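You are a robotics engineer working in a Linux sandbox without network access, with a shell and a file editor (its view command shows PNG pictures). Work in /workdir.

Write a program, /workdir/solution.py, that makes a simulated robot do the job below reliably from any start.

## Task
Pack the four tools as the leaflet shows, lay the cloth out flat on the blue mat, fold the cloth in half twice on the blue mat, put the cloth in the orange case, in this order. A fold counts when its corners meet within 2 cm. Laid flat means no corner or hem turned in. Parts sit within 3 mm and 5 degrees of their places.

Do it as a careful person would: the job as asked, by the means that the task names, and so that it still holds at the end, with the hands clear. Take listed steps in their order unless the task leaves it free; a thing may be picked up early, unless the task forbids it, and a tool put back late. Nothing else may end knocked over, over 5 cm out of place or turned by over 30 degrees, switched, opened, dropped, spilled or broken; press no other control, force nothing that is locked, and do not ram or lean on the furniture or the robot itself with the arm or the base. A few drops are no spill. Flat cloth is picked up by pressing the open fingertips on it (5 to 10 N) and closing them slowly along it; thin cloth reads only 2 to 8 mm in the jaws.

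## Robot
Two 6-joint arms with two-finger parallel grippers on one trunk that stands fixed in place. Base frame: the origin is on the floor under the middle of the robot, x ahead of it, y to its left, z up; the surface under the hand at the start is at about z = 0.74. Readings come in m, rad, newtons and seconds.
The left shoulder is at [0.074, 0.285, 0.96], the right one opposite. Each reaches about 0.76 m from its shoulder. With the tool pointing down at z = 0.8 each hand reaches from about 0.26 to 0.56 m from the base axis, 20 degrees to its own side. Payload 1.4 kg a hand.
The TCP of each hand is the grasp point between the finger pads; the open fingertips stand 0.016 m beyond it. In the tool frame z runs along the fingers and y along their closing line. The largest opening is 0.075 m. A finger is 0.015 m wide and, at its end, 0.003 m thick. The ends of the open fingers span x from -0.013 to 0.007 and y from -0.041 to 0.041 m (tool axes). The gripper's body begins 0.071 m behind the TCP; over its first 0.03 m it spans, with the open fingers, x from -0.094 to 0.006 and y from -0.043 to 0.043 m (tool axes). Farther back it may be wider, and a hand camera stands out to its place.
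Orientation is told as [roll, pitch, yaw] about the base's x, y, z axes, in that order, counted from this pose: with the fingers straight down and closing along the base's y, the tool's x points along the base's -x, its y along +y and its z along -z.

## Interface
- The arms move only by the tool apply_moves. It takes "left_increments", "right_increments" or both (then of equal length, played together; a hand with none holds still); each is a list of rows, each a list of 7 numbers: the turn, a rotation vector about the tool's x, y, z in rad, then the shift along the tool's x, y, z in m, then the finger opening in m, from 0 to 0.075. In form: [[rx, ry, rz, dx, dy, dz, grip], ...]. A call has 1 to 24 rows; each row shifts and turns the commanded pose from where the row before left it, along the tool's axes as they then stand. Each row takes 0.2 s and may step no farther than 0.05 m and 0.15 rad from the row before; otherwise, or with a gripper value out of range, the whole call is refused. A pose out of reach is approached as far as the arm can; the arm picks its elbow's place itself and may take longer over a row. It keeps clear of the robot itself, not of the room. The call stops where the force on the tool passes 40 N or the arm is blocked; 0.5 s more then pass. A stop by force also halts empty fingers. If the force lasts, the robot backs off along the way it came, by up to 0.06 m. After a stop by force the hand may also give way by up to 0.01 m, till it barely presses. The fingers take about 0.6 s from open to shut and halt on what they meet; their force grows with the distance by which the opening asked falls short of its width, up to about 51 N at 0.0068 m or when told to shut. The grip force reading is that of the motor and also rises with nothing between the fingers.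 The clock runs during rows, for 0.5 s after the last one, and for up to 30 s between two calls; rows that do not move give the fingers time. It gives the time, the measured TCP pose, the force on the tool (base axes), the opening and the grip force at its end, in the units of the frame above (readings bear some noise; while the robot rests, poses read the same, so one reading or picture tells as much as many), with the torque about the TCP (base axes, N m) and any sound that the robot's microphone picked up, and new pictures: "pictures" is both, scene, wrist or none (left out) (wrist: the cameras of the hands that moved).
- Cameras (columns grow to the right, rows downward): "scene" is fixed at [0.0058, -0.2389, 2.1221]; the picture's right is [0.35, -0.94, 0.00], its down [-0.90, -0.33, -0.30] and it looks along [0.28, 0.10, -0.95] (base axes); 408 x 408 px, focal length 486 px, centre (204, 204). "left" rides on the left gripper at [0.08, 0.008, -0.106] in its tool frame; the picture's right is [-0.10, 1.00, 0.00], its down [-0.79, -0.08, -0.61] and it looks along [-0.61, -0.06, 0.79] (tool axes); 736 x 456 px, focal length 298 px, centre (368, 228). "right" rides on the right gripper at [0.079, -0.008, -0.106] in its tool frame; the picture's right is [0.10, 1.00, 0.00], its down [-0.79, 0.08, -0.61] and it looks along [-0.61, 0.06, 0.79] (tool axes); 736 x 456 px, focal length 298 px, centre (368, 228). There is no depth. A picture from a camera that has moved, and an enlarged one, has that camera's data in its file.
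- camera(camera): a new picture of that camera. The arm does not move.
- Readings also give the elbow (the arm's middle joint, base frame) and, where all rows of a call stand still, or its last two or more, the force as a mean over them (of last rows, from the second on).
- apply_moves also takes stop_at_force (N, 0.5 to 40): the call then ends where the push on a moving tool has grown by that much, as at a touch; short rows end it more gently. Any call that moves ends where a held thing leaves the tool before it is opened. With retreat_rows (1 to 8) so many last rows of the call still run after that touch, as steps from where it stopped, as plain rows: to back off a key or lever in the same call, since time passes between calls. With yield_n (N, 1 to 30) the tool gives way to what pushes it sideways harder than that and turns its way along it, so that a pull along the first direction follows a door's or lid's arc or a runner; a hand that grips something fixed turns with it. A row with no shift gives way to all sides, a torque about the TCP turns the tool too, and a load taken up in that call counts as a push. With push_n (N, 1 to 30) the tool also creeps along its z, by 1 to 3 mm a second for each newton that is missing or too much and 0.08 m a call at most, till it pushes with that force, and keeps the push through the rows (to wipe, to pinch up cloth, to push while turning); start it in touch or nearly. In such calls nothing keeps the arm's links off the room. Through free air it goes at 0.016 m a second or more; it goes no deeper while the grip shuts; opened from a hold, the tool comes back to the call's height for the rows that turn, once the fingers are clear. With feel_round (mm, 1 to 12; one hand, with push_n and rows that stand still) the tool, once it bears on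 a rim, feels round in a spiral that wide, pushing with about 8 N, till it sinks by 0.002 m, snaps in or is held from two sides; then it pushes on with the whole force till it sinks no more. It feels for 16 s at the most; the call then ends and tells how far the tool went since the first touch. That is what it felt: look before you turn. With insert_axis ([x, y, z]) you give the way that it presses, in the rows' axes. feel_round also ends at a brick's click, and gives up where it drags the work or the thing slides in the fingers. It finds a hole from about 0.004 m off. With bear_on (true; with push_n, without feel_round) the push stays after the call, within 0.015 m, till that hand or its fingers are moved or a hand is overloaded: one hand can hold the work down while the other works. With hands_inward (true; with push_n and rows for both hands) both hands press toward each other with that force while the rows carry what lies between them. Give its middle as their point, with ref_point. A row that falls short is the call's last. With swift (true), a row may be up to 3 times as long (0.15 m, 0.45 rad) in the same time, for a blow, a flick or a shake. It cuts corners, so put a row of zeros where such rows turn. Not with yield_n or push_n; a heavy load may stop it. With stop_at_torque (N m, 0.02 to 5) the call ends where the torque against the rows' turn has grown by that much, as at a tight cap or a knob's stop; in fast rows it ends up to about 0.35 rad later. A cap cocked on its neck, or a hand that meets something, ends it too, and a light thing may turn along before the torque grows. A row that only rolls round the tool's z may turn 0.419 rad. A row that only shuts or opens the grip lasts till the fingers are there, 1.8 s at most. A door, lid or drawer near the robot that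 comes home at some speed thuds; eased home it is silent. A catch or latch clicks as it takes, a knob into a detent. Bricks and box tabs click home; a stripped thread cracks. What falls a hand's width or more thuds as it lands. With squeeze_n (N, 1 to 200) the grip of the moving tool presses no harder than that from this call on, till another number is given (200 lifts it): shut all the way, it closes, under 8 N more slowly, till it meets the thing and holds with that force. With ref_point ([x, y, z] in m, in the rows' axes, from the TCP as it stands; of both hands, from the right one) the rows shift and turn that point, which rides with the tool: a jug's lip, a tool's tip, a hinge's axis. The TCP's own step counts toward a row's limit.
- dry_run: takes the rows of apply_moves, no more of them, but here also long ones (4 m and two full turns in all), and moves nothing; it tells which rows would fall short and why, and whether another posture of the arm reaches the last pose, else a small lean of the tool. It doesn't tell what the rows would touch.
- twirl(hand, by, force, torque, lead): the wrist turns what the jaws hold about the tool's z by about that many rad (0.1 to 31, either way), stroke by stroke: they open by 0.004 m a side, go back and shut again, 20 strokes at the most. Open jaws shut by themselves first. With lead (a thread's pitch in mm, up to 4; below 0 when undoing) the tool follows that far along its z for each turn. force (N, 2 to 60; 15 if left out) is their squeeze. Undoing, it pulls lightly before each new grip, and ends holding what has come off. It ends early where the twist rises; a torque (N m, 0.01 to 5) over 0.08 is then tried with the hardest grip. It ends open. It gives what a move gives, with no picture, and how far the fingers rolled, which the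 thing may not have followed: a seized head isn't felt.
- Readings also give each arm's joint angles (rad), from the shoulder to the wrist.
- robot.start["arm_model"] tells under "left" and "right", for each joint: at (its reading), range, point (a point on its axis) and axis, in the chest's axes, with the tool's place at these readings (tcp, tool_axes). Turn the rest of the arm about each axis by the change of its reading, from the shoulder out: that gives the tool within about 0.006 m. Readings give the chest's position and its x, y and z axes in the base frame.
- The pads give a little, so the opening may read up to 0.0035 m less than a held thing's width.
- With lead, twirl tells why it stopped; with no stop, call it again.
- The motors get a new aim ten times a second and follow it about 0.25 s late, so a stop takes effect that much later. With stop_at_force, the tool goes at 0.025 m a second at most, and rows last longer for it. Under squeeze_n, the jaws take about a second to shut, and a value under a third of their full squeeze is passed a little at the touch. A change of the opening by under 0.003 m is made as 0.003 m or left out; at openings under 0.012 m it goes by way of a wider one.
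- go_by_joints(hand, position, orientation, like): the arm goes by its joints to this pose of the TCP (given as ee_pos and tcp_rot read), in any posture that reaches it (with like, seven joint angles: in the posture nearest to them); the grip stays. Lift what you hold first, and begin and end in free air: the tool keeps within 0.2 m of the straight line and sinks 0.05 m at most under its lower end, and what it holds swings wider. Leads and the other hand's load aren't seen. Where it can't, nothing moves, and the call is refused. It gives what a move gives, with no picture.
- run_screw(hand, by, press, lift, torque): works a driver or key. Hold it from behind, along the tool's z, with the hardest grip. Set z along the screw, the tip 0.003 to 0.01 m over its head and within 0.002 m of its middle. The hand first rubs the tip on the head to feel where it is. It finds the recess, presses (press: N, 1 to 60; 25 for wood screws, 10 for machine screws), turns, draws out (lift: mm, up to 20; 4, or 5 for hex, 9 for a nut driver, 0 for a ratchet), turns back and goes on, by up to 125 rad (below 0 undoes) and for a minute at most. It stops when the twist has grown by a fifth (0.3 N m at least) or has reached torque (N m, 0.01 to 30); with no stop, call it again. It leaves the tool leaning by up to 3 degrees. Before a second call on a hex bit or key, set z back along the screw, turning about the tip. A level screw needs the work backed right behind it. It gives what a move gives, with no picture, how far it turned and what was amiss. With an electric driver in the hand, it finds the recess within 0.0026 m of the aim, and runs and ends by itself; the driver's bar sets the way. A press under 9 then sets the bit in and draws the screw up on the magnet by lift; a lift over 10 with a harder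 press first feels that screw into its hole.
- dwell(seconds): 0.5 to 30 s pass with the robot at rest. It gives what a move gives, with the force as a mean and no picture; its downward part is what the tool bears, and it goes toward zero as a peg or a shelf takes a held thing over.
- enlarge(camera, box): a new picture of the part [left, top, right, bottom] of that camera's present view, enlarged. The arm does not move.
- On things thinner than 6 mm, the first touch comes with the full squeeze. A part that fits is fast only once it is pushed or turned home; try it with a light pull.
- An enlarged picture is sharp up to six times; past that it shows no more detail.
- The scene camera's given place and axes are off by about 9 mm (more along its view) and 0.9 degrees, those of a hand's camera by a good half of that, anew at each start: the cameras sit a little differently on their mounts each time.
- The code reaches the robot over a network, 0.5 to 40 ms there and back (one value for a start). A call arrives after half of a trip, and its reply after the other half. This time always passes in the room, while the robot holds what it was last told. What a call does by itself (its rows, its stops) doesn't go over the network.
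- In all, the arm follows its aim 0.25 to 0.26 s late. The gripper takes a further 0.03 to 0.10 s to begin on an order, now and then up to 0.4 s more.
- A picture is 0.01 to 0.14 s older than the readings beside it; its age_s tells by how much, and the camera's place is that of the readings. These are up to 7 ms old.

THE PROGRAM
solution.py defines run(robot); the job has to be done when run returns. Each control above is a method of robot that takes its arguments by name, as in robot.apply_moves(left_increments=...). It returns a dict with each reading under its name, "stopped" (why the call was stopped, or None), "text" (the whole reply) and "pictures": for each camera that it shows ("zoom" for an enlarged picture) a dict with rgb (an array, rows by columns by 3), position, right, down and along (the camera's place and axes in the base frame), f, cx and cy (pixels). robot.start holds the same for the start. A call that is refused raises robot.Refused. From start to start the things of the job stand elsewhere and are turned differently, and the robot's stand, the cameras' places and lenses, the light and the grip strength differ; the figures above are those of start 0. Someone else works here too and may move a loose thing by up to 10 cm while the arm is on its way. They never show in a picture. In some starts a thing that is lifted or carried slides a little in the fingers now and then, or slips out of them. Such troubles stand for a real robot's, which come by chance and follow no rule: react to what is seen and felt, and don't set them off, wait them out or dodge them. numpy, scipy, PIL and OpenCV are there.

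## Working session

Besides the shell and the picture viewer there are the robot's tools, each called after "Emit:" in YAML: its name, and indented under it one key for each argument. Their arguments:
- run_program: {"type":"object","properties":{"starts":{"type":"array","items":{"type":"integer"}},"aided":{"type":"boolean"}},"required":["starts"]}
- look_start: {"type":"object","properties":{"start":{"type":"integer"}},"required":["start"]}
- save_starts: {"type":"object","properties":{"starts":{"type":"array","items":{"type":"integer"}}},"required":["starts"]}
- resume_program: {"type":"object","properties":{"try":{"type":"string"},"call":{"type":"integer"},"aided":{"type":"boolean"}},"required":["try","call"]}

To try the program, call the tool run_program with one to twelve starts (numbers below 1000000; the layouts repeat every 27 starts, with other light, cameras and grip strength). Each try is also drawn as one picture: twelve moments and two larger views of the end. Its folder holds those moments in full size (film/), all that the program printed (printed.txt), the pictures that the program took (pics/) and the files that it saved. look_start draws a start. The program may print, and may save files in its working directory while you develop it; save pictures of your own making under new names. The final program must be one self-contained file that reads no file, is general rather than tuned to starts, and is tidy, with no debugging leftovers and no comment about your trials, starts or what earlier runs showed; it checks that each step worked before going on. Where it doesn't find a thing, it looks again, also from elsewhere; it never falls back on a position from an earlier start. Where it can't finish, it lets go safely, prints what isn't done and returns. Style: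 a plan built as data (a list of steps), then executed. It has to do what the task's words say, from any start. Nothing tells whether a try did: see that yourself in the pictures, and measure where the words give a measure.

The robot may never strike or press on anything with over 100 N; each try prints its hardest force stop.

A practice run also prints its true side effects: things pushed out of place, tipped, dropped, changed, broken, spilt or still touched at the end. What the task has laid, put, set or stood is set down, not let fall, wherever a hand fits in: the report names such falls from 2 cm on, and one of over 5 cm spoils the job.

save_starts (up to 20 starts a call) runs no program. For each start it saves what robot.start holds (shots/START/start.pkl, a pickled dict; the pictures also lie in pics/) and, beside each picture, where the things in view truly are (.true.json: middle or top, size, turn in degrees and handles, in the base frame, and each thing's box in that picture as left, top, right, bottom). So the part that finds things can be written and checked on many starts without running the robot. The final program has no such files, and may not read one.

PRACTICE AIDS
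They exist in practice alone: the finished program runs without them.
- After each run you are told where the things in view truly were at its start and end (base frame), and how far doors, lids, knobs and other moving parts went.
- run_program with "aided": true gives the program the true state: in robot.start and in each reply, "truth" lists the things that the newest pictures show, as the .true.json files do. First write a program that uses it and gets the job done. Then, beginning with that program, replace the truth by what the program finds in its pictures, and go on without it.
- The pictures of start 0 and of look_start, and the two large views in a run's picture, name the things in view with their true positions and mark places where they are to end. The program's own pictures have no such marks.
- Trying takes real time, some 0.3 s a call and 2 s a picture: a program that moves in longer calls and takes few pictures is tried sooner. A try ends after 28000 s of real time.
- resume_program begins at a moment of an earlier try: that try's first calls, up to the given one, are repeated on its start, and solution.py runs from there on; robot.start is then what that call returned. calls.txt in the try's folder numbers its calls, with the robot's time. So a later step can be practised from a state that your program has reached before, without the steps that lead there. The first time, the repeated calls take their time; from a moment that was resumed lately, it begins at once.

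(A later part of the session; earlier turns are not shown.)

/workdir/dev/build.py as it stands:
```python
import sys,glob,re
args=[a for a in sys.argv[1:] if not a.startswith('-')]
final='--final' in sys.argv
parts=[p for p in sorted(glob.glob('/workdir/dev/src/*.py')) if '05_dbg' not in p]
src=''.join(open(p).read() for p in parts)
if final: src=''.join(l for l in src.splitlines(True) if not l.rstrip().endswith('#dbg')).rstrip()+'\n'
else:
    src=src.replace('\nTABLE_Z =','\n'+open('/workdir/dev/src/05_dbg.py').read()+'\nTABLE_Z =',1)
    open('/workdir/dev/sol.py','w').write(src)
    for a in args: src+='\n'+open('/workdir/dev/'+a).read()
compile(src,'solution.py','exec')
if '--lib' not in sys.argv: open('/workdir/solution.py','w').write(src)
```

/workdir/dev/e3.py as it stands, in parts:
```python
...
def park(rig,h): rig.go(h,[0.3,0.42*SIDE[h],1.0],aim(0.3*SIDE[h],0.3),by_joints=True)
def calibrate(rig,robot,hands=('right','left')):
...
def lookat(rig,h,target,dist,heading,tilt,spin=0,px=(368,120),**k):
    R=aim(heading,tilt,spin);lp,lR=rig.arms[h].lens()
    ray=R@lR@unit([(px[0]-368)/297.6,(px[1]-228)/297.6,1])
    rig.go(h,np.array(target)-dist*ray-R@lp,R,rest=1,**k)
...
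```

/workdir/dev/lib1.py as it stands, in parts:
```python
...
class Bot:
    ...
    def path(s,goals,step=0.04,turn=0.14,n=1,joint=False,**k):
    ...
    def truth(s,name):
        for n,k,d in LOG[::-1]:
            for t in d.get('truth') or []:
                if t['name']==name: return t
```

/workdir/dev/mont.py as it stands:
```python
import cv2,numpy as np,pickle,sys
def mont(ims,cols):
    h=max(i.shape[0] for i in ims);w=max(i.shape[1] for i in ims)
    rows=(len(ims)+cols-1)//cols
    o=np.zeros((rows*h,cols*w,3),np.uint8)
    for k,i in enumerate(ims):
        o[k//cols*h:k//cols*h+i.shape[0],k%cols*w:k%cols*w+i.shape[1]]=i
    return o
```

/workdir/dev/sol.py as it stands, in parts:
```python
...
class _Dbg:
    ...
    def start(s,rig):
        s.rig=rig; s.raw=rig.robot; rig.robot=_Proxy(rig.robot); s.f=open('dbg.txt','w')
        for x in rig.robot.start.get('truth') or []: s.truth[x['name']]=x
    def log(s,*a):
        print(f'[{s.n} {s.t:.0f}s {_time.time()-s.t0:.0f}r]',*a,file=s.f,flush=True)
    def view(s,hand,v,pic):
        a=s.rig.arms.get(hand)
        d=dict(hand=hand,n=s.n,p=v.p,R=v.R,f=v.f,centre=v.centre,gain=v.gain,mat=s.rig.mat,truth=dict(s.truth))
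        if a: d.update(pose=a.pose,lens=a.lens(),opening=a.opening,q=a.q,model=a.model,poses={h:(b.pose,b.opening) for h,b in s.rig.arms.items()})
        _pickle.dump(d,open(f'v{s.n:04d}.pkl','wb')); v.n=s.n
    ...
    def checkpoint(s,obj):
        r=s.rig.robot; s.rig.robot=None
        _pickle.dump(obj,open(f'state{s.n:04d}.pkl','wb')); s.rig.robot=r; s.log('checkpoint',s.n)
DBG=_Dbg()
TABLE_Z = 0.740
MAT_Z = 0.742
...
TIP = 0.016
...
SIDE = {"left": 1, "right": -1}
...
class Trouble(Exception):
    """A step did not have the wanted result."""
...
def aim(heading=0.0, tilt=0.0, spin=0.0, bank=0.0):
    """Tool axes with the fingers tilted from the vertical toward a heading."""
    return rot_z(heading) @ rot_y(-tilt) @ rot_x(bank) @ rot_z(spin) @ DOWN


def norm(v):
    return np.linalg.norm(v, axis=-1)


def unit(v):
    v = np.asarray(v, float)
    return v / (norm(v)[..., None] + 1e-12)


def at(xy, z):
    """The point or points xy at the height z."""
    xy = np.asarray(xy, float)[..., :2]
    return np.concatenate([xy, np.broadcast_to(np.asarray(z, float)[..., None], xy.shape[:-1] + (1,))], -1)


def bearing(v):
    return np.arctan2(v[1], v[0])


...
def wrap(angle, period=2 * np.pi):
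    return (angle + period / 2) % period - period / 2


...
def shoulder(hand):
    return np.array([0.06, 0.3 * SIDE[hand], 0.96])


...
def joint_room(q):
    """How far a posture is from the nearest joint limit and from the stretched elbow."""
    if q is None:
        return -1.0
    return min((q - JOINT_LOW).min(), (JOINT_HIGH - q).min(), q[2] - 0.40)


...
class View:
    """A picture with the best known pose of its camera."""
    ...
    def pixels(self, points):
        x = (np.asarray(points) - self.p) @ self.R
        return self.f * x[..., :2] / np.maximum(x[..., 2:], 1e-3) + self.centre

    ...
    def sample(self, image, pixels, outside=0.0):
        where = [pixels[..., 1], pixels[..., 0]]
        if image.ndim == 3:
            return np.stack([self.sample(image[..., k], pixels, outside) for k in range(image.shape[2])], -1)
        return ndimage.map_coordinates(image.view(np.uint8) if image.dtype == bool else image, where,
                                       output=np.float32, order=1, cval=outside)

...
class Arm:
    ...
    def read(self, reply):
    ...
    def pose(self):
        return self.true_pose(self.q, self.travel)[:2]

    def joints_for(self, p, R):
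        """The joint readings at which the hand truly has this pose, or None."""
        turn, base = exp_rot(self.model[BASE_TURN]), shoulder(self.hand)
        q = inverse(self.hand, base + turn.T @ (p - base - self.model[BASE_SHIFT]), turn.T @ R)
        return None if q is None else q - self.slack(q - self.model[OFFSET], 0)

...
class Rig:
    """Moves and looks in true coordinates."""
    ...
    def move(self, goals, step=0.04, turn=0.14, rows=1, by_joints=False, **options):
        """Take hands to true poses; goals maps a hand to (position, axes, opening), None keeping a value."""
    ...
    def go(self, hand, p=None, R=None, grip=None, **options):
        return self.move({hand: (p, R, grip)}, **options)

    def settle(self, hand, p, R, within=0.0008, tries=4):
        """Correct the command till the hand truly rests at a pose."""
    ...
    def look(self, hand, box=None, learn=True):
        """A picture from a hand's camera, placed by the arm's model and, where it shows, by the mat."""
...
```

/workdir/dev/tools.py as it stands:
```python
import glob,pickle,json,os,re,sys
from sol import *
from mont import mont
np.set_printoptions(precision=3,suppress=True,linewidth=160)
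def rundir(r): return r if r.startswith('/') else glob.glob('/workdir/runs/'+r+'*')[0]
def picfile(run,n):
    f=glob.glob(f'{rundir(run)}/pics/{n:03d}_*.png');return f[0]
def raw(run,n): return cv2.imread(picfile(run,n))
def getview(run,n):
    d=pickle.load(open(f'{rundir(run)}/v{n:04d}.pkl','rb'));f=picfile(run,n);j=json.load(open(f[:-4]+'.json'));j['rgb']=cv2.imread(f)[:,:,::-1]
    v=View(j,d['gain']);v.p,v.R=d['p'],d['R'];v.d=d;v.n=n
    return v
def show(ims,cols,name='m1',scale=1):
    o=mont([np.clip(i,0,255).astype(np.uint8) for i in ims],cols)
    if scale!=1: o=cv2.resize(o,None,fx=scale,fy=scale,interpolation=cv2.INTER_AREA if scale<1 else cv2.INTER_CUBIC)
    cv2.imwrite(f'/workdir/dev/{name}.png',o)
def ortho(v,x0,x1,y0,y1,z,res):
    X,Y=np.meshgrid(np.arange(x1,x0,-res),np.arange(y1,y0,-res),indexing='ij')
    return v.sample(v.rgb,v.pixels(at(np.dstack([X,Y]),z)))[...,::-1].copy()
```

View /workdir/dev/m1.png

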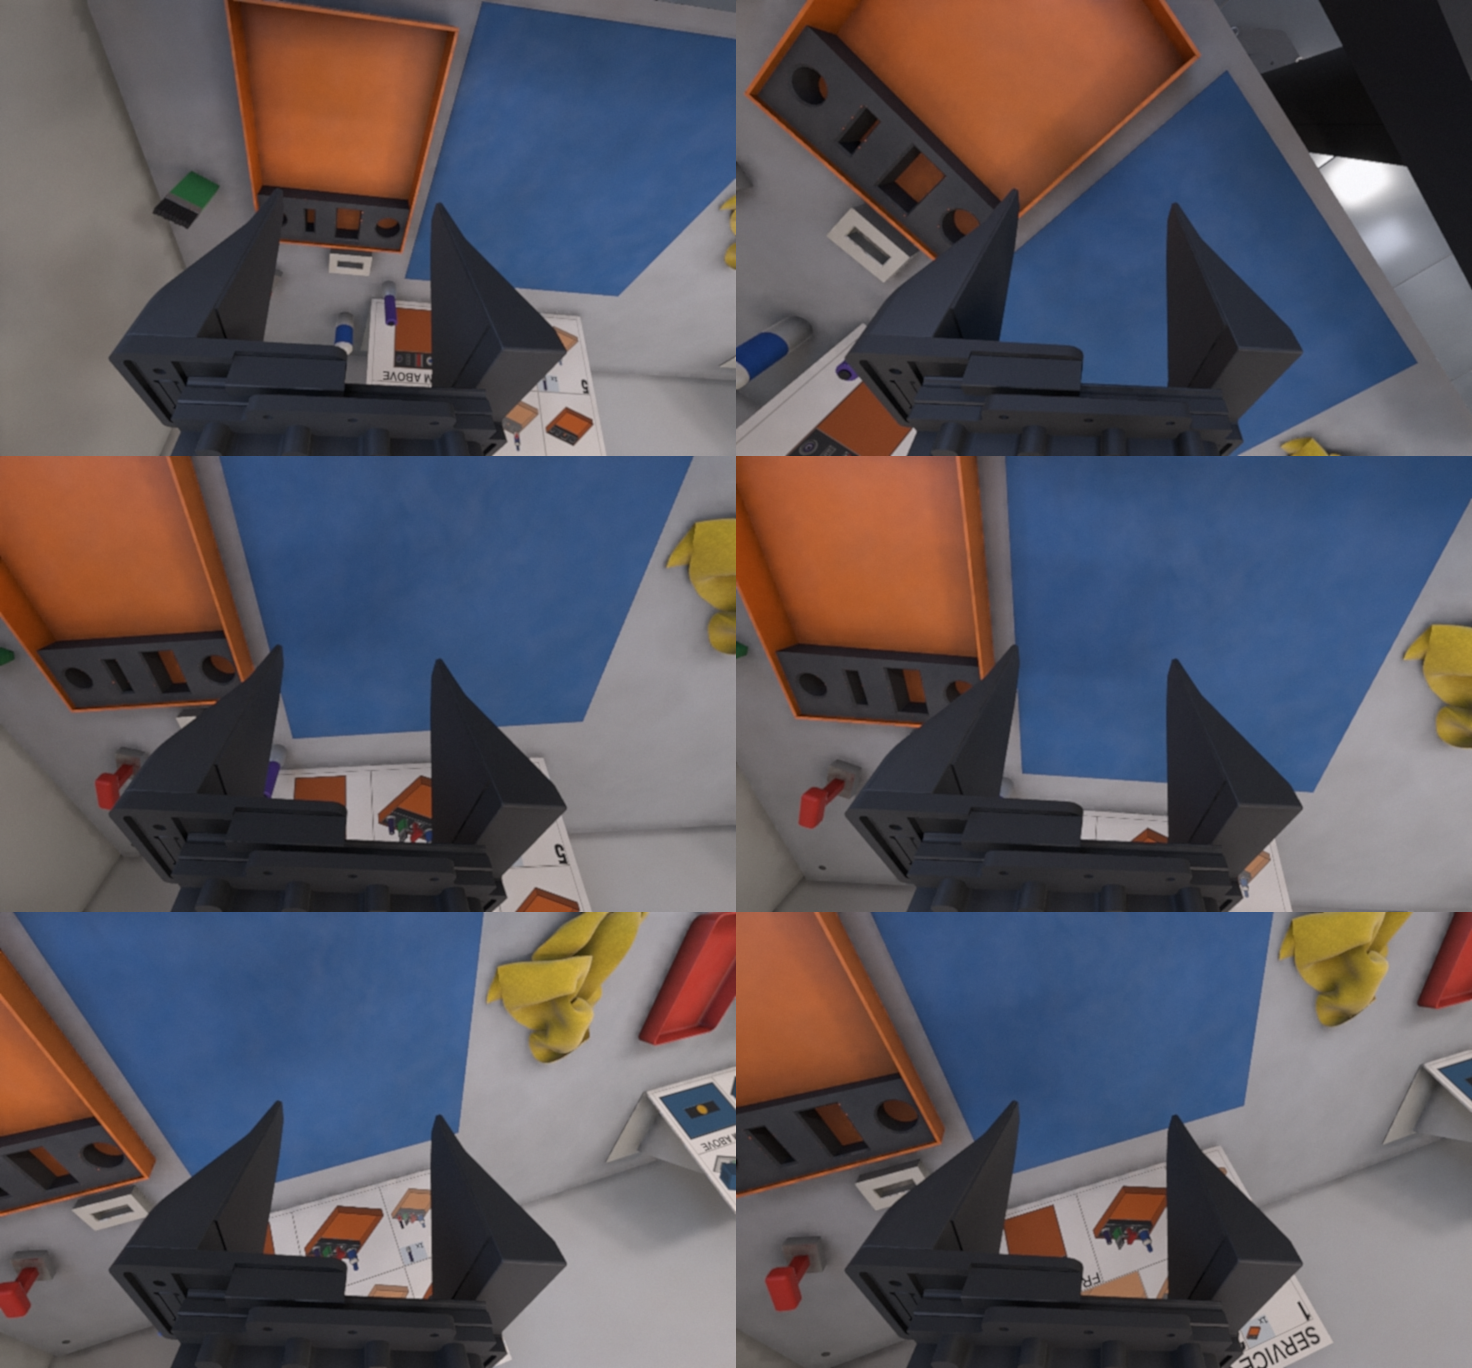

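View /workdir/dev/m2.png

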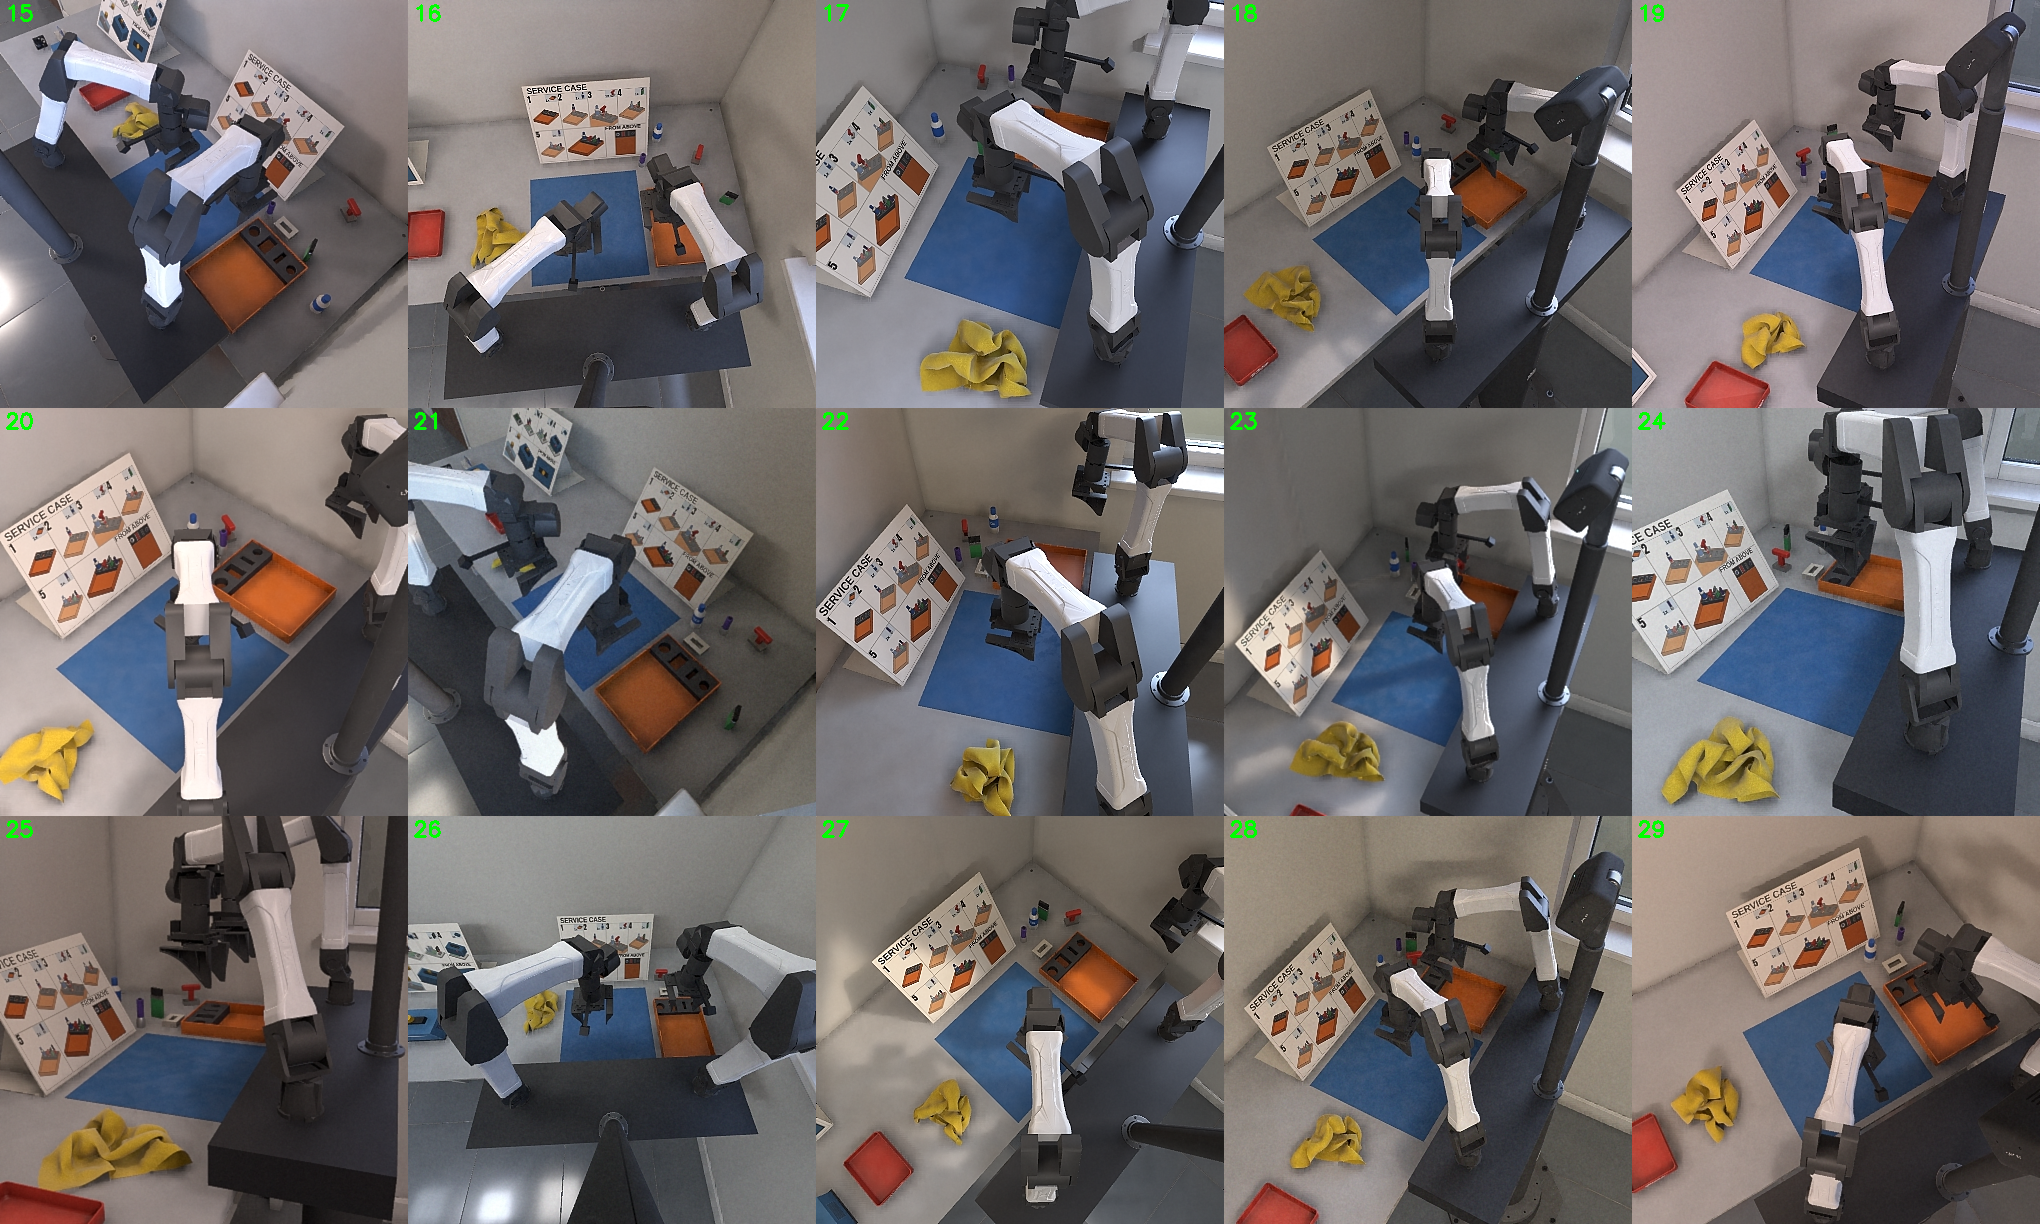

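```bash
cd /workdir/dev; rm -f m1.png m2.png; ls ../runs/007_start23/pics/*.png | xargs -n1 basename | tr '\n' ' '; echo; ls ../runs/007_start23/v*.pkl | xargs -n1 basename | tr '\n' ' '; df -h /workdir | tail -1
```

```text
000_left.png 000_right.png 000_scene.png 001_left.png 002_right.png 006_left.png 008_left.png 011_left.png 013_left.png 015_left.png 018_left.png 021_right.png 024_right.png 026_right.png 029_right.png 031_right.png 033_right.png 036_right.png 038_right.png 040_right.png 043_right.png 067_right.png 068_zoom.png 070_right.png 071_zoom.png 073_right.png 074_zoom.png 077_right.png 078_zoom.png 081_left.png 084_left.png 086_left.png 090_right.png 091_zoom.png 093_right.png 094_zoom.png 097_right.png 098_zoom.png 100_right.png 101_zoom.png 104_right.png 105_zoom.png 107_right.png 108_zoom.png 110_right.png 111_zoom.png 113_right.png 114_zoom.png 117_left.png 118_zoom.png 
v0001.pkl v0002.pkl v0005.pkl v0007.pkl v0009.pkl v0011.pkl v0013.pkl v0015.pkl v0018.pkl v0020.pkl v0022.pkl v0024.pkl v0026.pkl v0028.pkl v0030.pkl v0032.pkl v0034.pkl v0036.pkl v0057.pkl v0058.pkl v0060.pkl v0061.pkl v0063.pkl v0064.pkl v0066.pkl v0067.pkl v0070.pkl v0072.pkl v0074.pkl v0077.pkl v0078.pkl v0080.pkl v0081.pkl v0083.pkl v0084.pkl v0086.pkl v0087.pkl v0089.pkl v0090.pkl v0092.pkl v0093.pkl v0095.pkl v0096.pkl v0098.pkl v0099.pkl v0101.pkl v0102.pkl /dev/vda        252G  1.6G   80G   2% /
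```

```bash
cd /workdir/dev; python3 - <<'E'
s=open('tools.py').read()
s=s.replace("""    f=glob.glob(f'{rundir(run)}/pics/{n:03d}_*.png');return f[0]""","""    ns=viewnums(run);f=sorted(glob.glob(f'{rundir(run)}/pics/*.png'),key=lambda x:int(os.path.basename(x).split('_')[0]));return f[len(f)-len(ns)+ns.index(n)]
def viewnums(run): return sorted(int(x[-8:-4]) for x in glob.glob(f'{rundir(run)}/v????.pkl'))""")
open('tools.py','w').write(s)
E
python3 -c "
from tools import *
show([raw('007',n) for n in (78,84,87,90,96,102)],2)
show([raw('007',n) for n in (58,67,66,70,72,74)],2,'m2')
"
```

```text
(no output)
```

View /workdir/dev/m1.png

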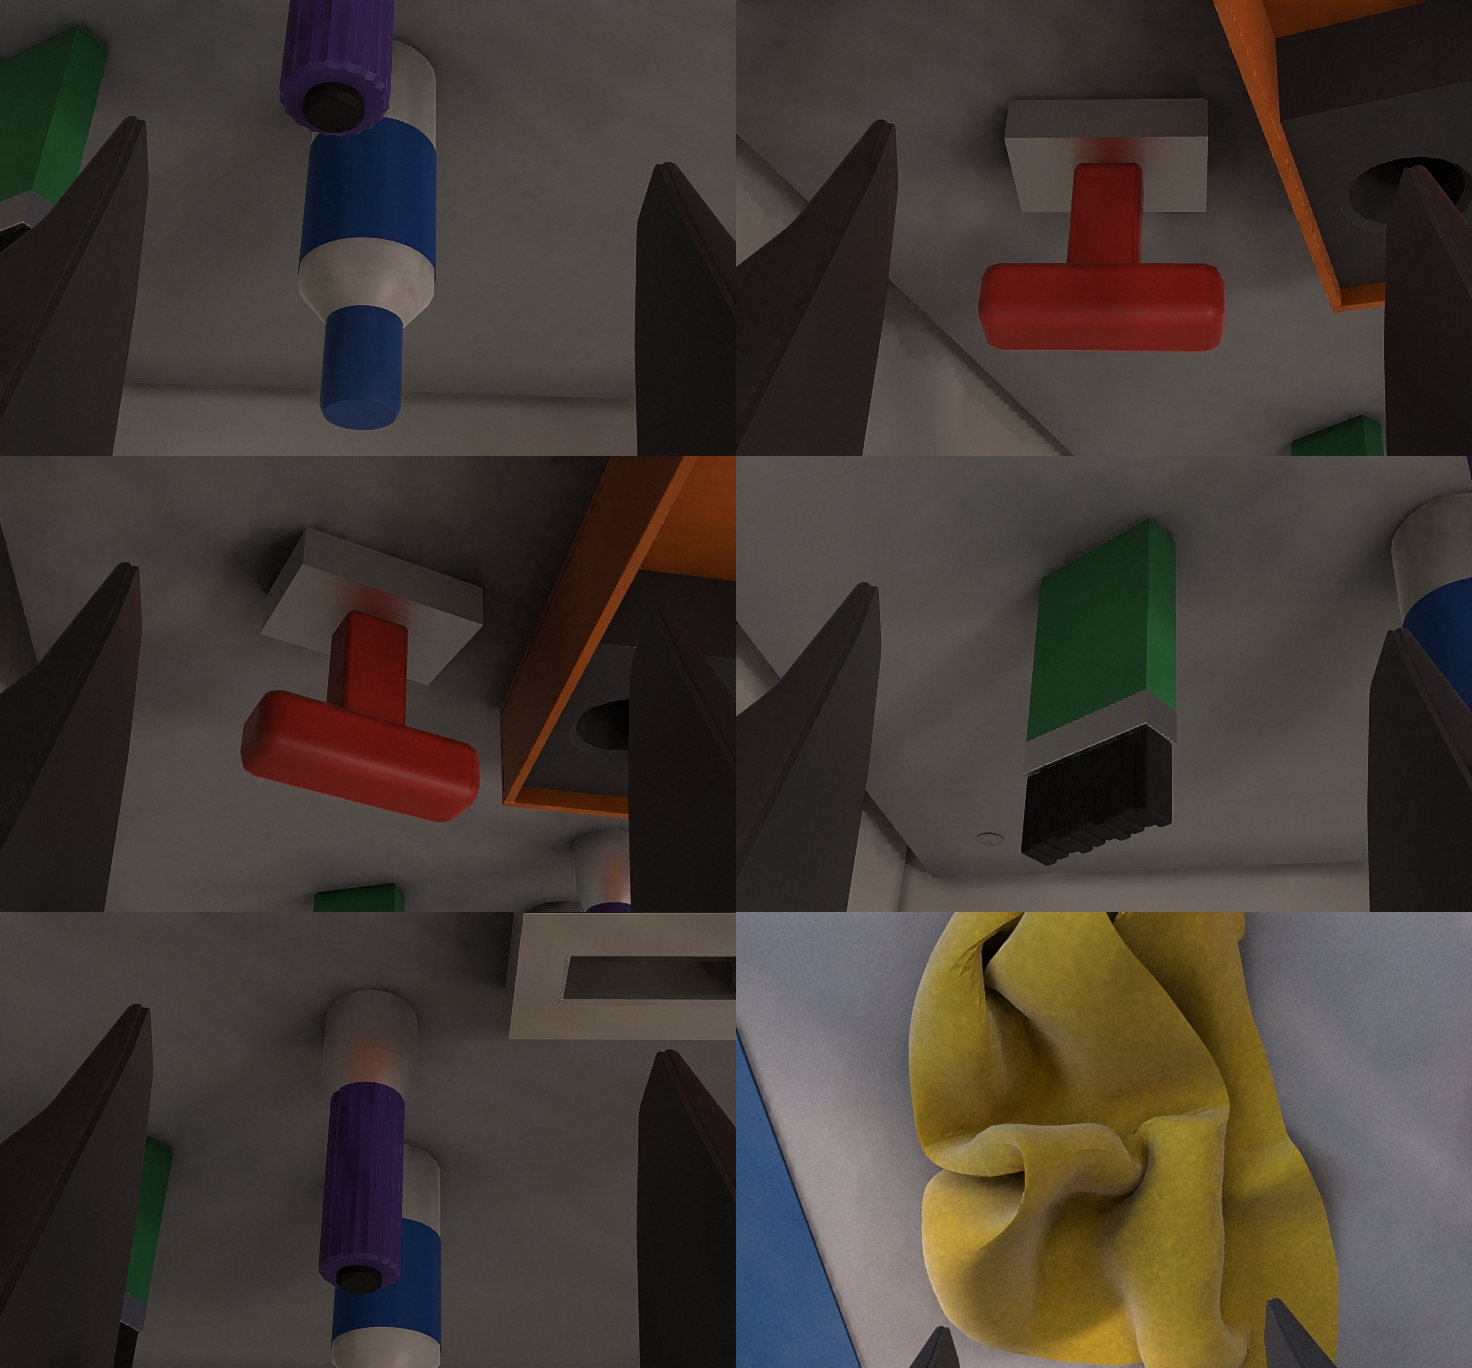

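View /workdir/dev/m2.png

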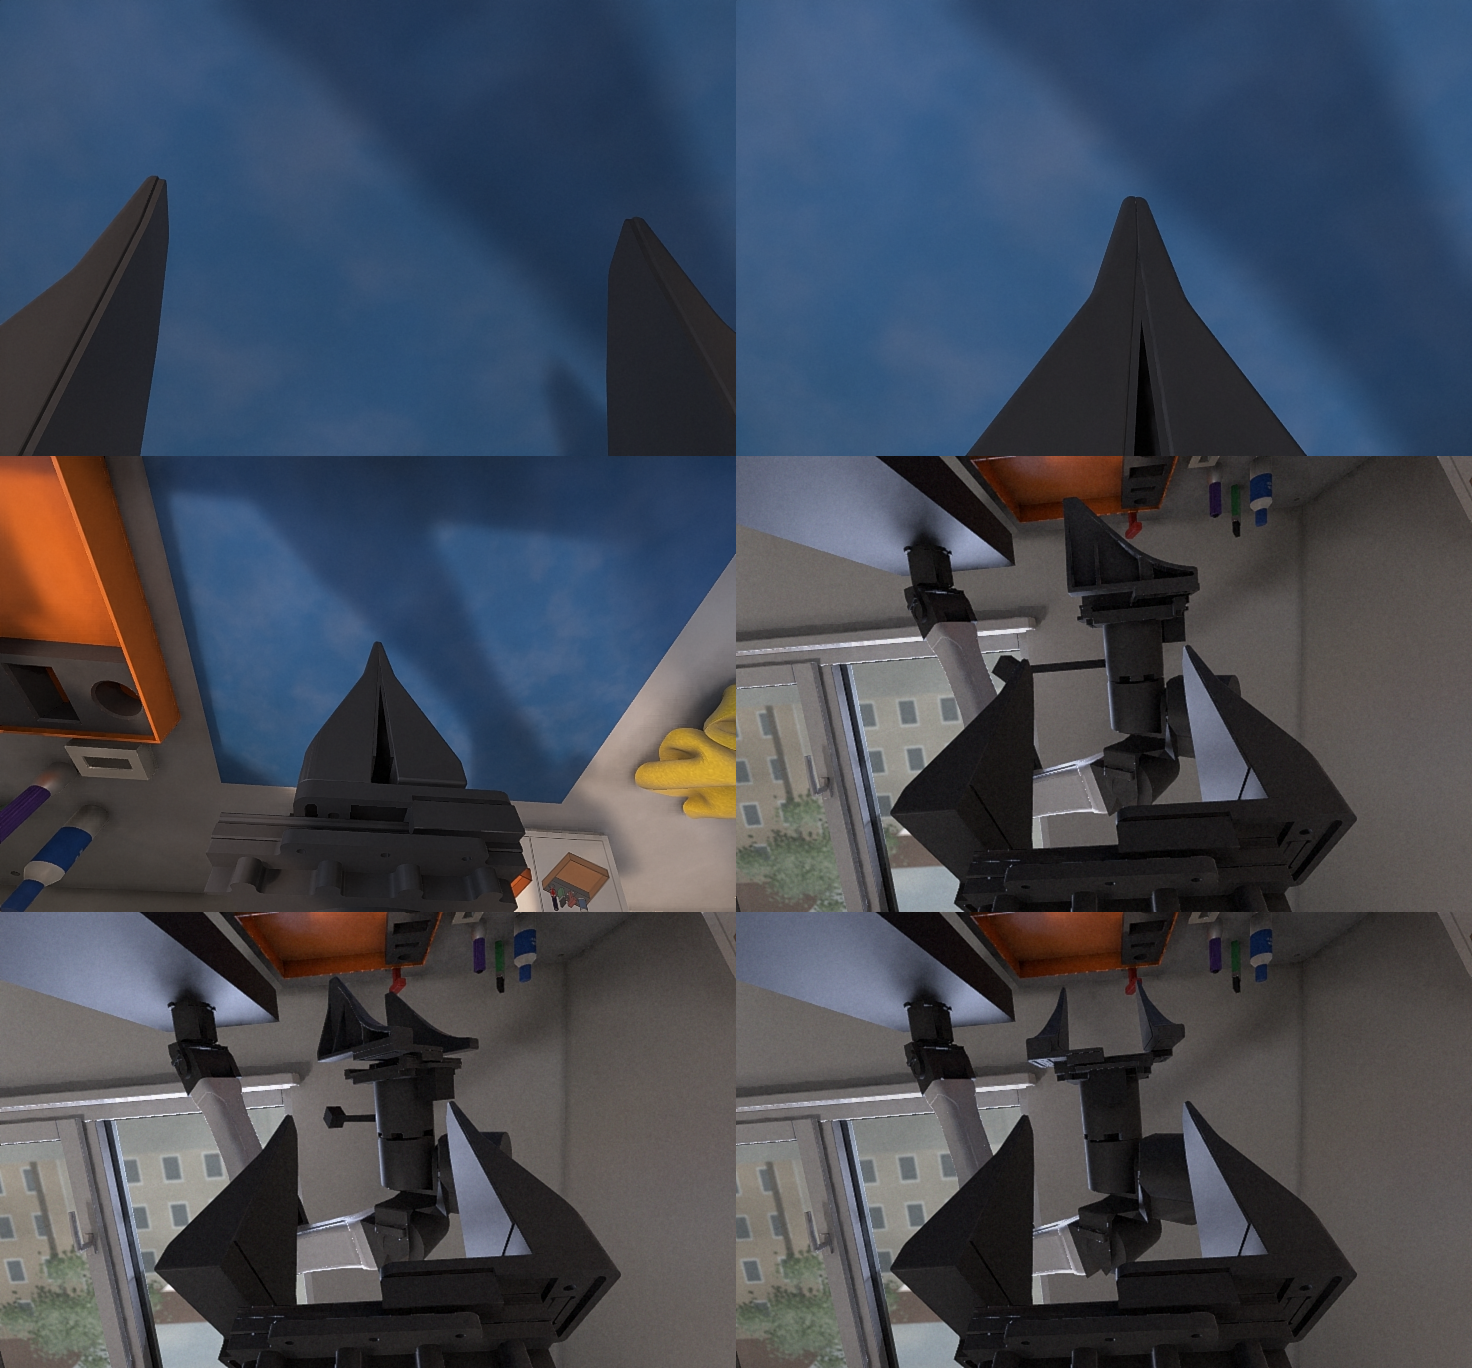

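```bash
cd /workdir/dev; python3 -c "
from tools import *
def grid(im,u0,v0,res,su,sv,step=0.01):
    im=np.clip(im,0,255).astype(np.uint8).copy()
    for k in range(-40,41):
        c=int(round((k*step-u0)/res*su));r=int(round((k*step-v0)/res*sv))
        cv2.line(im,(c,0),(c,8),(0,255,0));cv2.line(im,(0,r),(8,r),(0,255,0))
        if k%2==0: cv2.putText(im,str(k*10),(c-8,20),0,0.35,(0,255,255));cv2.putText(im,str(k*10),(10,r+4),0,0.35,(0,255,255))
    return im
ims=[]
for n in (30,32,34,36):
    v=getview('007',n);c=v.d['truth']['service case']['centre']
    o=ortho(v,c[0]+0.055,c[0]+0.15,c[1]-0.115,c[1]+0.115,0.772,0.00033)
    ims.append(grid(255*(np.clip(o,0,255)/160)**0.7,0.115,0.15,0.00033,-1,-1))
show(ims,2)
ims=[]
for n,pl in((70,0),(74,1)):
    v=getview('007',n);p,R=v.d['poses']['right'][0]
    A,Z=np.meshgrid(np.arange(-0.13,0.13,0.0005),np.arange(-0.26,0.03,0.0005))
    X=np.dstack([A,0*A+0.0,Z] if pl==0 else [0*A-0.04,A,Z])
    ims.append(grid(255*(np.clip(v.sample(v.rgb,v.pixels(X@R.T+p))[...,::-1],0,255)/160)**0.7,-0.13,-0.26,0.0005,1,1));print(R.T@(v.p-p))
show(ims,2,'m2')
"
```

```text
[-0.026  0.299 -0.102]
[-0.334  0.    -0.105]
```

View /workdir/dev/m1.png

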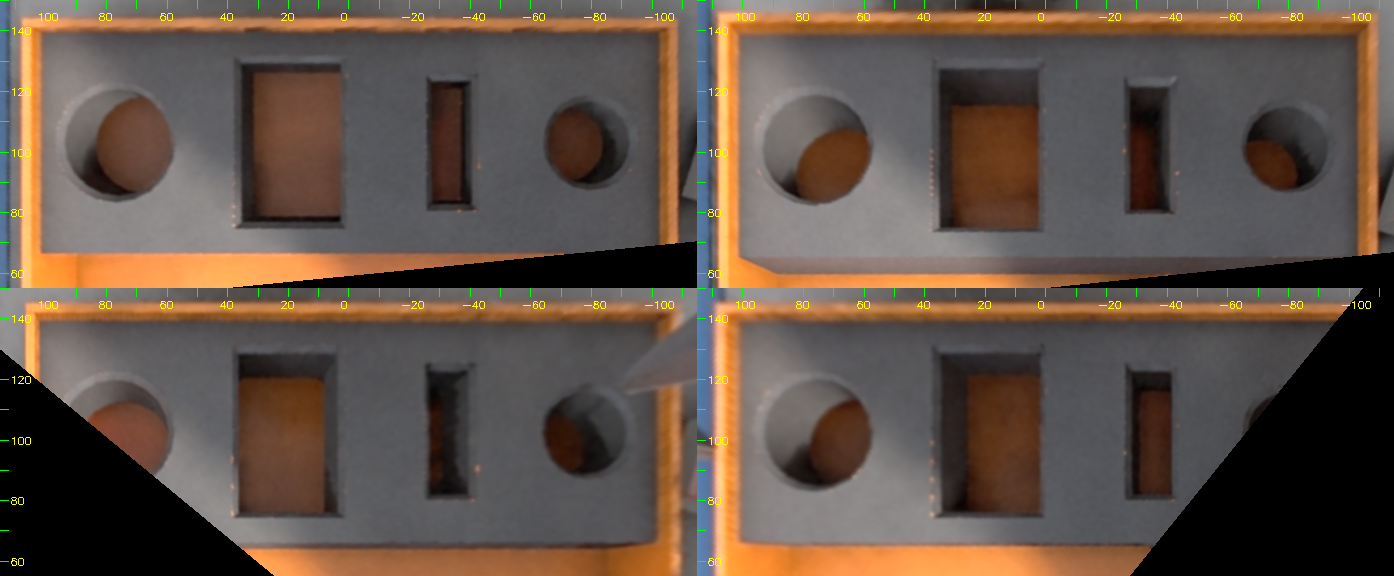

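View /workdir/dev/m2.png

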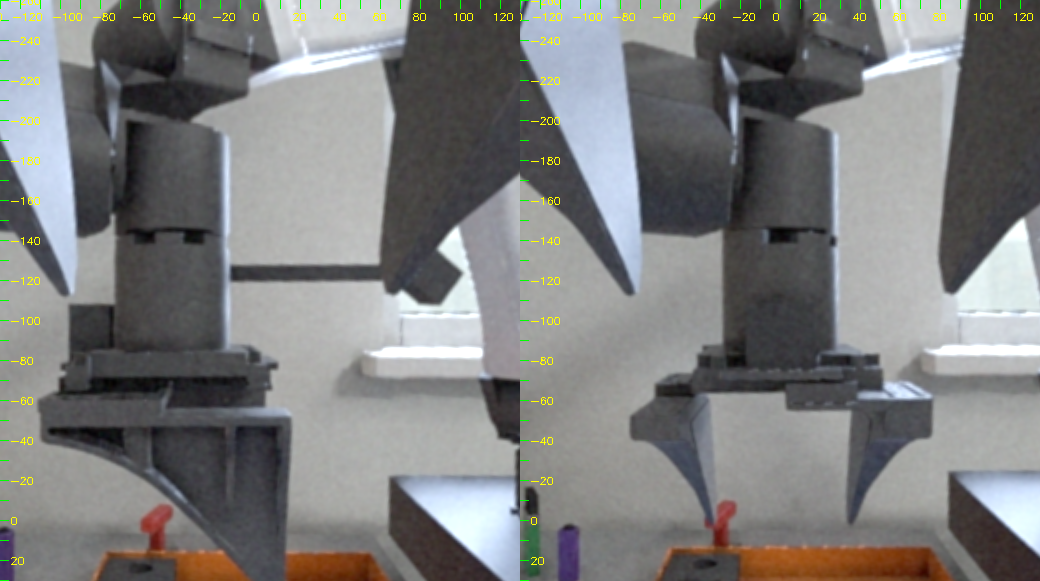

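```bash
cd /workdir/dev; which gcc cc g++ clang; cat > e4.py <<'E'
def cl(tag=''):
    c=DBG.truth['cloth'];C=np.array(c['own_corners']);DBG.log(tag,'cloth',C.tolist(),c['lies_open'],c['top_z'],np.round(norm(C-np.roll(C,1,0)),3));return C
def snap(rig,centre,half=0.35):
    s=View(rig.robot.start['pictures']['scene'],1);u=s.pixels(np.array(centre));r=s.f*half/norm(np.array(centre)-s.p)
    r=min(r,203);u=np.clip(u,r,408-r)
    pic=rig.robot.enlarge(camera='scene',box=[int(x) for x in np.r_[u-r,u+r]])['pictures']['zoom'];DBG.view('scene',View(pic,1),pic)
def reach(rig,h,p,closing=None,tilt0=0):
    hd=bearing(np.array(p)-shoulder(h))
    for t in np.arange(tilt0,1.6,0.05):
        for sp in ([0] if closing is None else sorted([wrap(closing-hd-np.pi/2,np.pi)+k*np.pi for k in(-1,0,1)],key=abs)):
            R=aim(hd,t,0) if closing is None else aim(hd+sp,t)
            if joint_room(rig.arms[h].joints_for(np.array(p),R))>0.08: return R
    raise Trouble('no reach')
def pinch(rig,h,xy,closing=None,w=0.035,z=MAT_Z,push=7):
    p=at(xy,z+TIP);R=reach(rig,h,p,closing);p=at(xy,z)-R@[0,0,TIP]
    rig.go(h,p+[0,0,0.07],R,w)
    rig.go(h,p+[0,0,0.008],R,step=0.02);rig.settle(h,p+[0,0,0.008],R,0.002,2);f0=rig.arms[h].force
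    rig.go(h,rows=6,push_n=push);a=rig.arms[h];DBG.log('pressed',np.round((a.pose[0]-p)*1000,1),a.force-f0)
    rig.go(h,grip=0,rows=8,push_n=push,rest=2);DBG.log('shut',np.round((a.pose[0]-p)*1000,1),a.force-f0,a.opening,rig.reply[h+'_grip_force'])
    rig.go(h,p+[0,0,0.05],R,step=0.02);DBG.log('lifted',a.opening,np.round(a.pose[0],3));cl()
    return R
def hold(rig,goals,tilt=0,**k):
    rig.move({h:(np.array(p),reach(rig,h,p,None,tilt),None) for h,p in goals.items()},**k)
E
cat > e4b.py <<'E'
def run(robot):
    rig=Rig(robot);calibrate(rig,robot,('right','left'));T=DBG.truth;m=rig.mat;mid=np.array([m[0],m[1]+0.1,0.85])
    park(rig,'left');DBG.checkpoint(rig)
    C=cl();c=np.array(T['cloth']['centre'])
    pinch(rig,'left',C[0,:2]+0.02*unit(c[:2]-C[0,:2]),bearing(c-C[0])+np.pi/2,z=TABLE_Z);rig.look('left')
    hold(rig,{'left':[0.4,0.35,0.95]});hold(rig,{'left':[0.45,m[1]+0.15,1.2]},rest=5);cl('hang');snap(rig,[0.45,m[1]+0.15,0.98])
    lookat(rig,'right',[0.45,m[1]+0.15,0.98],0.42,1.3,0.75,px=(368,190),by_joints=True);rig.look('right');park(rig,'right')
    hold(rig,{'left':[0.45,m[1]-0.1,1.17]});
    for y,z in((0,1.05),(0.15,0.9),(0.3,0.78)): hold(rig,{'left':[0.42,m[1]+y,z]},step=0.025)
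    C=cl('laid');snap(rig,mid)
    lookat(rig,'right',at(m,0.742),0.36,1.2,-0.1,px=(368,130),by_joints=True);rig.look('right')
    k=1 if C[1,2]>C[3,2] else 3
    pinch(rig,'right',C[k,:2]+0.015*unit(C.mean(0)[:2]-C[k,:2]));rig.look('right')
    hold(rig,{'left':[0.42,m[1]+0.12,0.95],'right':[0.42,m[1]-0.12,0.95]})
    hold(rig,{'left':[m[0]+0.15,m[1]+0.13,1.1],'right':[m[0]+0.15,m[1]-0.13,1.1]},rest=5);cl('two');snap(rig,[m[0]+0.15,m[1],0.95])
    for w in(0.135,0.14,0.145):
        hold(rig,{'left':[m[0]+0.15,m[1]+w,1.1],'right':[m[0]+0.15,m[1]-w,1.1]},rest=2);DBG.log(w,[(a.force,a.opening,np.round(a.pose[0],3)) for a in rig.arms.values()]);cl()
    for x,z in((0.13,1.03),(0.05,0.93),(-0.05,0.83),(-0.12,0.765)):
        hold(rig,{'left':[m[0]+x,m[1]+0.135,z],'right':[m[0]+x,m[1]-0.135,z]},step=0.025);cl()
    snap(rig,mid)
    rig.move({h:(None,None,0.03) for h in SIDE},rest=3)
    rig.move({h:(a.pose[0]+[0,0,0.06],a.pose[1],None) for h,a in rig.arms.items()});cl('released')
    park(rig,'left');lookat(rig,'right',at(m,0.742),0.36,1.2,-0.1,px=(368,130),by_joints=True);rig.look('right');snap(rig,mid)
E
python3 build.py e3.py e4.py e4b.py
```

```text
which: no gcc in (/usr/local/sbin:/usr/local/bin:/usr/sbin:/usr/bin:/sbin:/bin)
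which: no cc in (/usr/local/sbin:/usr/local/bin:/usr/sbin:/usr/bin:/sbin:/bin)
which: no g++ in (/usr/local/sbin:/usr/local/bin:/usr/sbin:/usr/bin:/sbin:/bin)
which: no clang in (/usr/local/sbin:/usr/local/bin:/usr/sbin:/usr/bin:/sbin:/bin)
```

Emit:
run_program:
  starts: [16,9,2]
  aided: true

```text
start 16: the program crashed; ended at 42 s after 29 calls; force stops 0; side effects: none; picture: runs/008_start16/film.png
truly, at the start (base frame, m): screen spray middle [0.737, -0.293, 0.793], turned 53.0 degrees; module puller middle [0.635, -0.436, 0.772], turned -113.0 degrees; dusting brush middle [0.446, -0.508, 0.785], turned 60.0 degrees; pocket torch middle [0.631, -0.22, 0.782], turned 152.0 degrees; cloth middle [0.391, 0.344, 0.758], its own corners [[0.288, 0.414, 0.746], [0.319, 0.346, 0.742], [0.405, 0.233, 0.744], [0.478, 0.361, 0.78]], 26% lying open; blue mat top [0.41, 0.01, 0.742], turned -90.0 degrees; orange case top [0.338, -0.325, 0.744], turned -90.0 degrees; service case middle [0.375, -0.325, 0.758], turned -90.0 degrees; brush holder middle [0.57, -0.295, 0.749], turned -90.0 degrees
truly, at the end (base frame, m): screen spray middle [0.737, -0.293, 0.793], turned 53.0 degrees; module puller middle [0.635, -0.436, 0.772], turned -113.0 degrees; dusting brush middle [0.446, -0.508, 0.785], turned 60.0 degrees; pocket torch middle [0.631, -0.22, 0.782], turned 152.0 degrees; cloth middle [0.391, 0.344, 0.758], its own corners [[0.288, 0.414, 0.746], [0.319, 0.346, 0.742], [0.405, 0.233, 0.744], [0.478, 0.361, 0.78]], 26% lying open; blue mat top [0.41, 0.01, 0.742], turned -90.0 degrees; orange case top [0.338, -0.325, 0.744], turned -90.0 degrees; service case middle [0.375, -0.325, 0.758], turned -90.0 degrees; scrap tray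 middle [0.43, 0.595, 0.755], turned -90.0 degrees; brush holder middle [0.57, -0.295, 0.749], turned -90.0 degrees
Traceback (most recent call last):
  File "solution.py", line 643, in run
    park(rig,'left');DBG.checkpoint(rig)
                     ~~~~~~~~~~~~~~^^^^^
  File "solution.py", line 40, in checkpoint
    _pickle.dump(obj,open(f'state{s.n:04d}.pkl','wb')); s.rig.robot=r; s.log('checkpoint',s.n)
    ~~~~~~~~~~~~^^^^^^^^^^^^^^^^^^^^^^^^^^^^^^^^^^^^^^
_pickle.PicklingError: Can't pickle <class '<run_path>.Rig'>: import of module '<run_path>' failed

start 9: the program crashed; ended at 40 s after 29 calls; force stops 0; side effects: none; picture: runs/008_start9/film.png
truly, at the start (base frame, m): screen spray middle [0.583, -0.278, 0.793], turned 96.0 degrees; module puller middle [0.432, -0.398, 0.772], turned -124.0 degrees; dusting brush middle [0.714, -0.212, 0.785], turned -136.0 degrees; pocket torch middle [0.6, -0.183, 0.782], turned 84.0 degrees; cloth middle [0.366, 0.474, 0.759], its own corners [[0.238, 0.457, 0.745], [0.308, 0.434, 0.741], [0.449, 0.408, 0.741], [0.386, 0.531, 0.763]], 28% lying open; blue mat top [0.36, 0.11, 0.742], turned -90.0 degrees; orange case top [0.288, -0.225, 0.744], turned -90.0 degrees; service case middle [0.325, -0.225, 0.758], turned -90.0 degrees; brush holder middle [0.52, -0.195, 0.749], turned -90.0 degrees; case leaflet middle [0.701, 0.152, 0.873], turned -91.0 degrees
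truly, at the end (base frame, m): screen spray middle [0.583, -0.278, 0.793], turned 96.0 degrees; module puller middle [0.432, -0.398, 0.772], turned -124.0 degrees; dusting brush middle [0.714, -0.212, 0.785], turned -136.0 degrees; pocket torch middle [0.6, -0.183, 0.782], turned 84.0 degrees; cloth middle [0.366, 0.474, 0.759], its own corners [[0.238, 0.457, 0.745], [0.308, 0.434, 0.741], [0.449, 0.408, 0.741], [0.386, 0.531, 0.763]], 28% lying open; blue mat top [0.36, 0.11, 0.742], turned -90.0 degrees; service case middle [0.325, -0.225, 0.758], turned -90.0 degrees; brush holder middle [0.52, -0.195, 0.749], turned -90.0 degrees
Traceback (most recent call last):
  File "solution.py", line 643, in run
    park(rig,'left');DBG.checkpoint(rig)
                     ~~~~~~~~~~~~~~^^^^^
  File "solution.py", line 40, in checkpoint
    _pickle.dump(obj,open(f'state{s.n:04d}.pkl','wb')); s.rig.robot=r; s.log('checkpoint',s.n)
    ~~~~~~~~~~~~^^^^^^^^^^^^^^^^^^^^^^^^^^^^^^^^^^^^^^
_pickle.PicklingError: Can't pickle <class '<run_path>.Rig'>: import of module '<run_path>' failed

start 2: the program crashed; ended at 41 s after 29 calls; force stops 0; side effects: none; picture: runs/008_start2/film.png
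truly, at the start (base frame, m): screen spray middle [0.632, -0.193, 0.793], turned 69.0 degrees; module puller middle [0.444, -0.443, 0.772], turned 116.0 degrees; dusting brush middle [0.7, -0.346, 0.785], turned -54.0 degrees; pocket torch middle [0.633, -0.304, 0.782], turned 54.0 degrees; cloth middle [0.461, 0.434, 0.763], its own corners [[0.353, 0.464, 0.741], [0.417, 0.401, 0.74], [0.546, 0.362, 0.741], [0.45, 0.505, 0.741]], 22% lying open; blue mat top [0.41, 0.06, 0.742], turned -90.0 degrees; orange case top [0.338, -0.275, 0.744], turned -90.0 degrees; service case middle [0.375, -0.275, 0.758], turned -90.0 degrees; brush holder middle [0.57, -0.245, 0.749], turned -90.0 degrees
truly, at the end (base frame, m): screen spray middle [0.632, -0.193, 0.793], turned 69.0 degrees; module puller middle [0.444, -0.443, 0.772], turned 116.0 degrees; pocket torch middle [0.633, -0.304, 0.782], turned 54.0 degrees; cloth middle [0.461, 0.434, 0.763], its own corners [[0.353, 0.464, 0.741], [0.417, 0.401, 0.74], [0.546, 0.362, 0.741], [0.45, 0.505, 0.741]], 22% lying open; blue mat top [0.41, 0.06, 0.742], turned -90.0 degrees; orange case top [0.338, -0.275, 0.744], turned -90.0 degrees; service case middle [0.375, -0.275, 0.758], turned -90.0 degrees; brush holder middle [0.57, -0.245, 0.749], turned -90.0 degrees
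Traceback (most recent call last):
  File "solution.py", line 643, in run
    park(rig,'left');DBG.checkpoint(rig)
                     ~~~~~~~~~~~~~~^^^^^
  File "solution.py", line 40, in checkpoint
    _pickle.dump(obj,open(f'state{s.n:04d}.pkl','wb')); s.rig.robot=r; s.log('checkpoint',s.n)
    ~~~~~~~~~~~~^^^^^^^^^^^^^^^^^^^^^^^^^^^^^^^^^^^^^^
_pickle.PicklingError: Can't pickle <class '<run_path>.Rig'>: import of module '<run_path>' failed
```

```bash
cd /workdir; for d in runs/008*; do echo $d; grep -v -e register -e settle $d/dbg.txt | tail -n +3| cut -c1-230; done
```

```text
runs/008_start16
runs/008_start2
runs/008_start9
```

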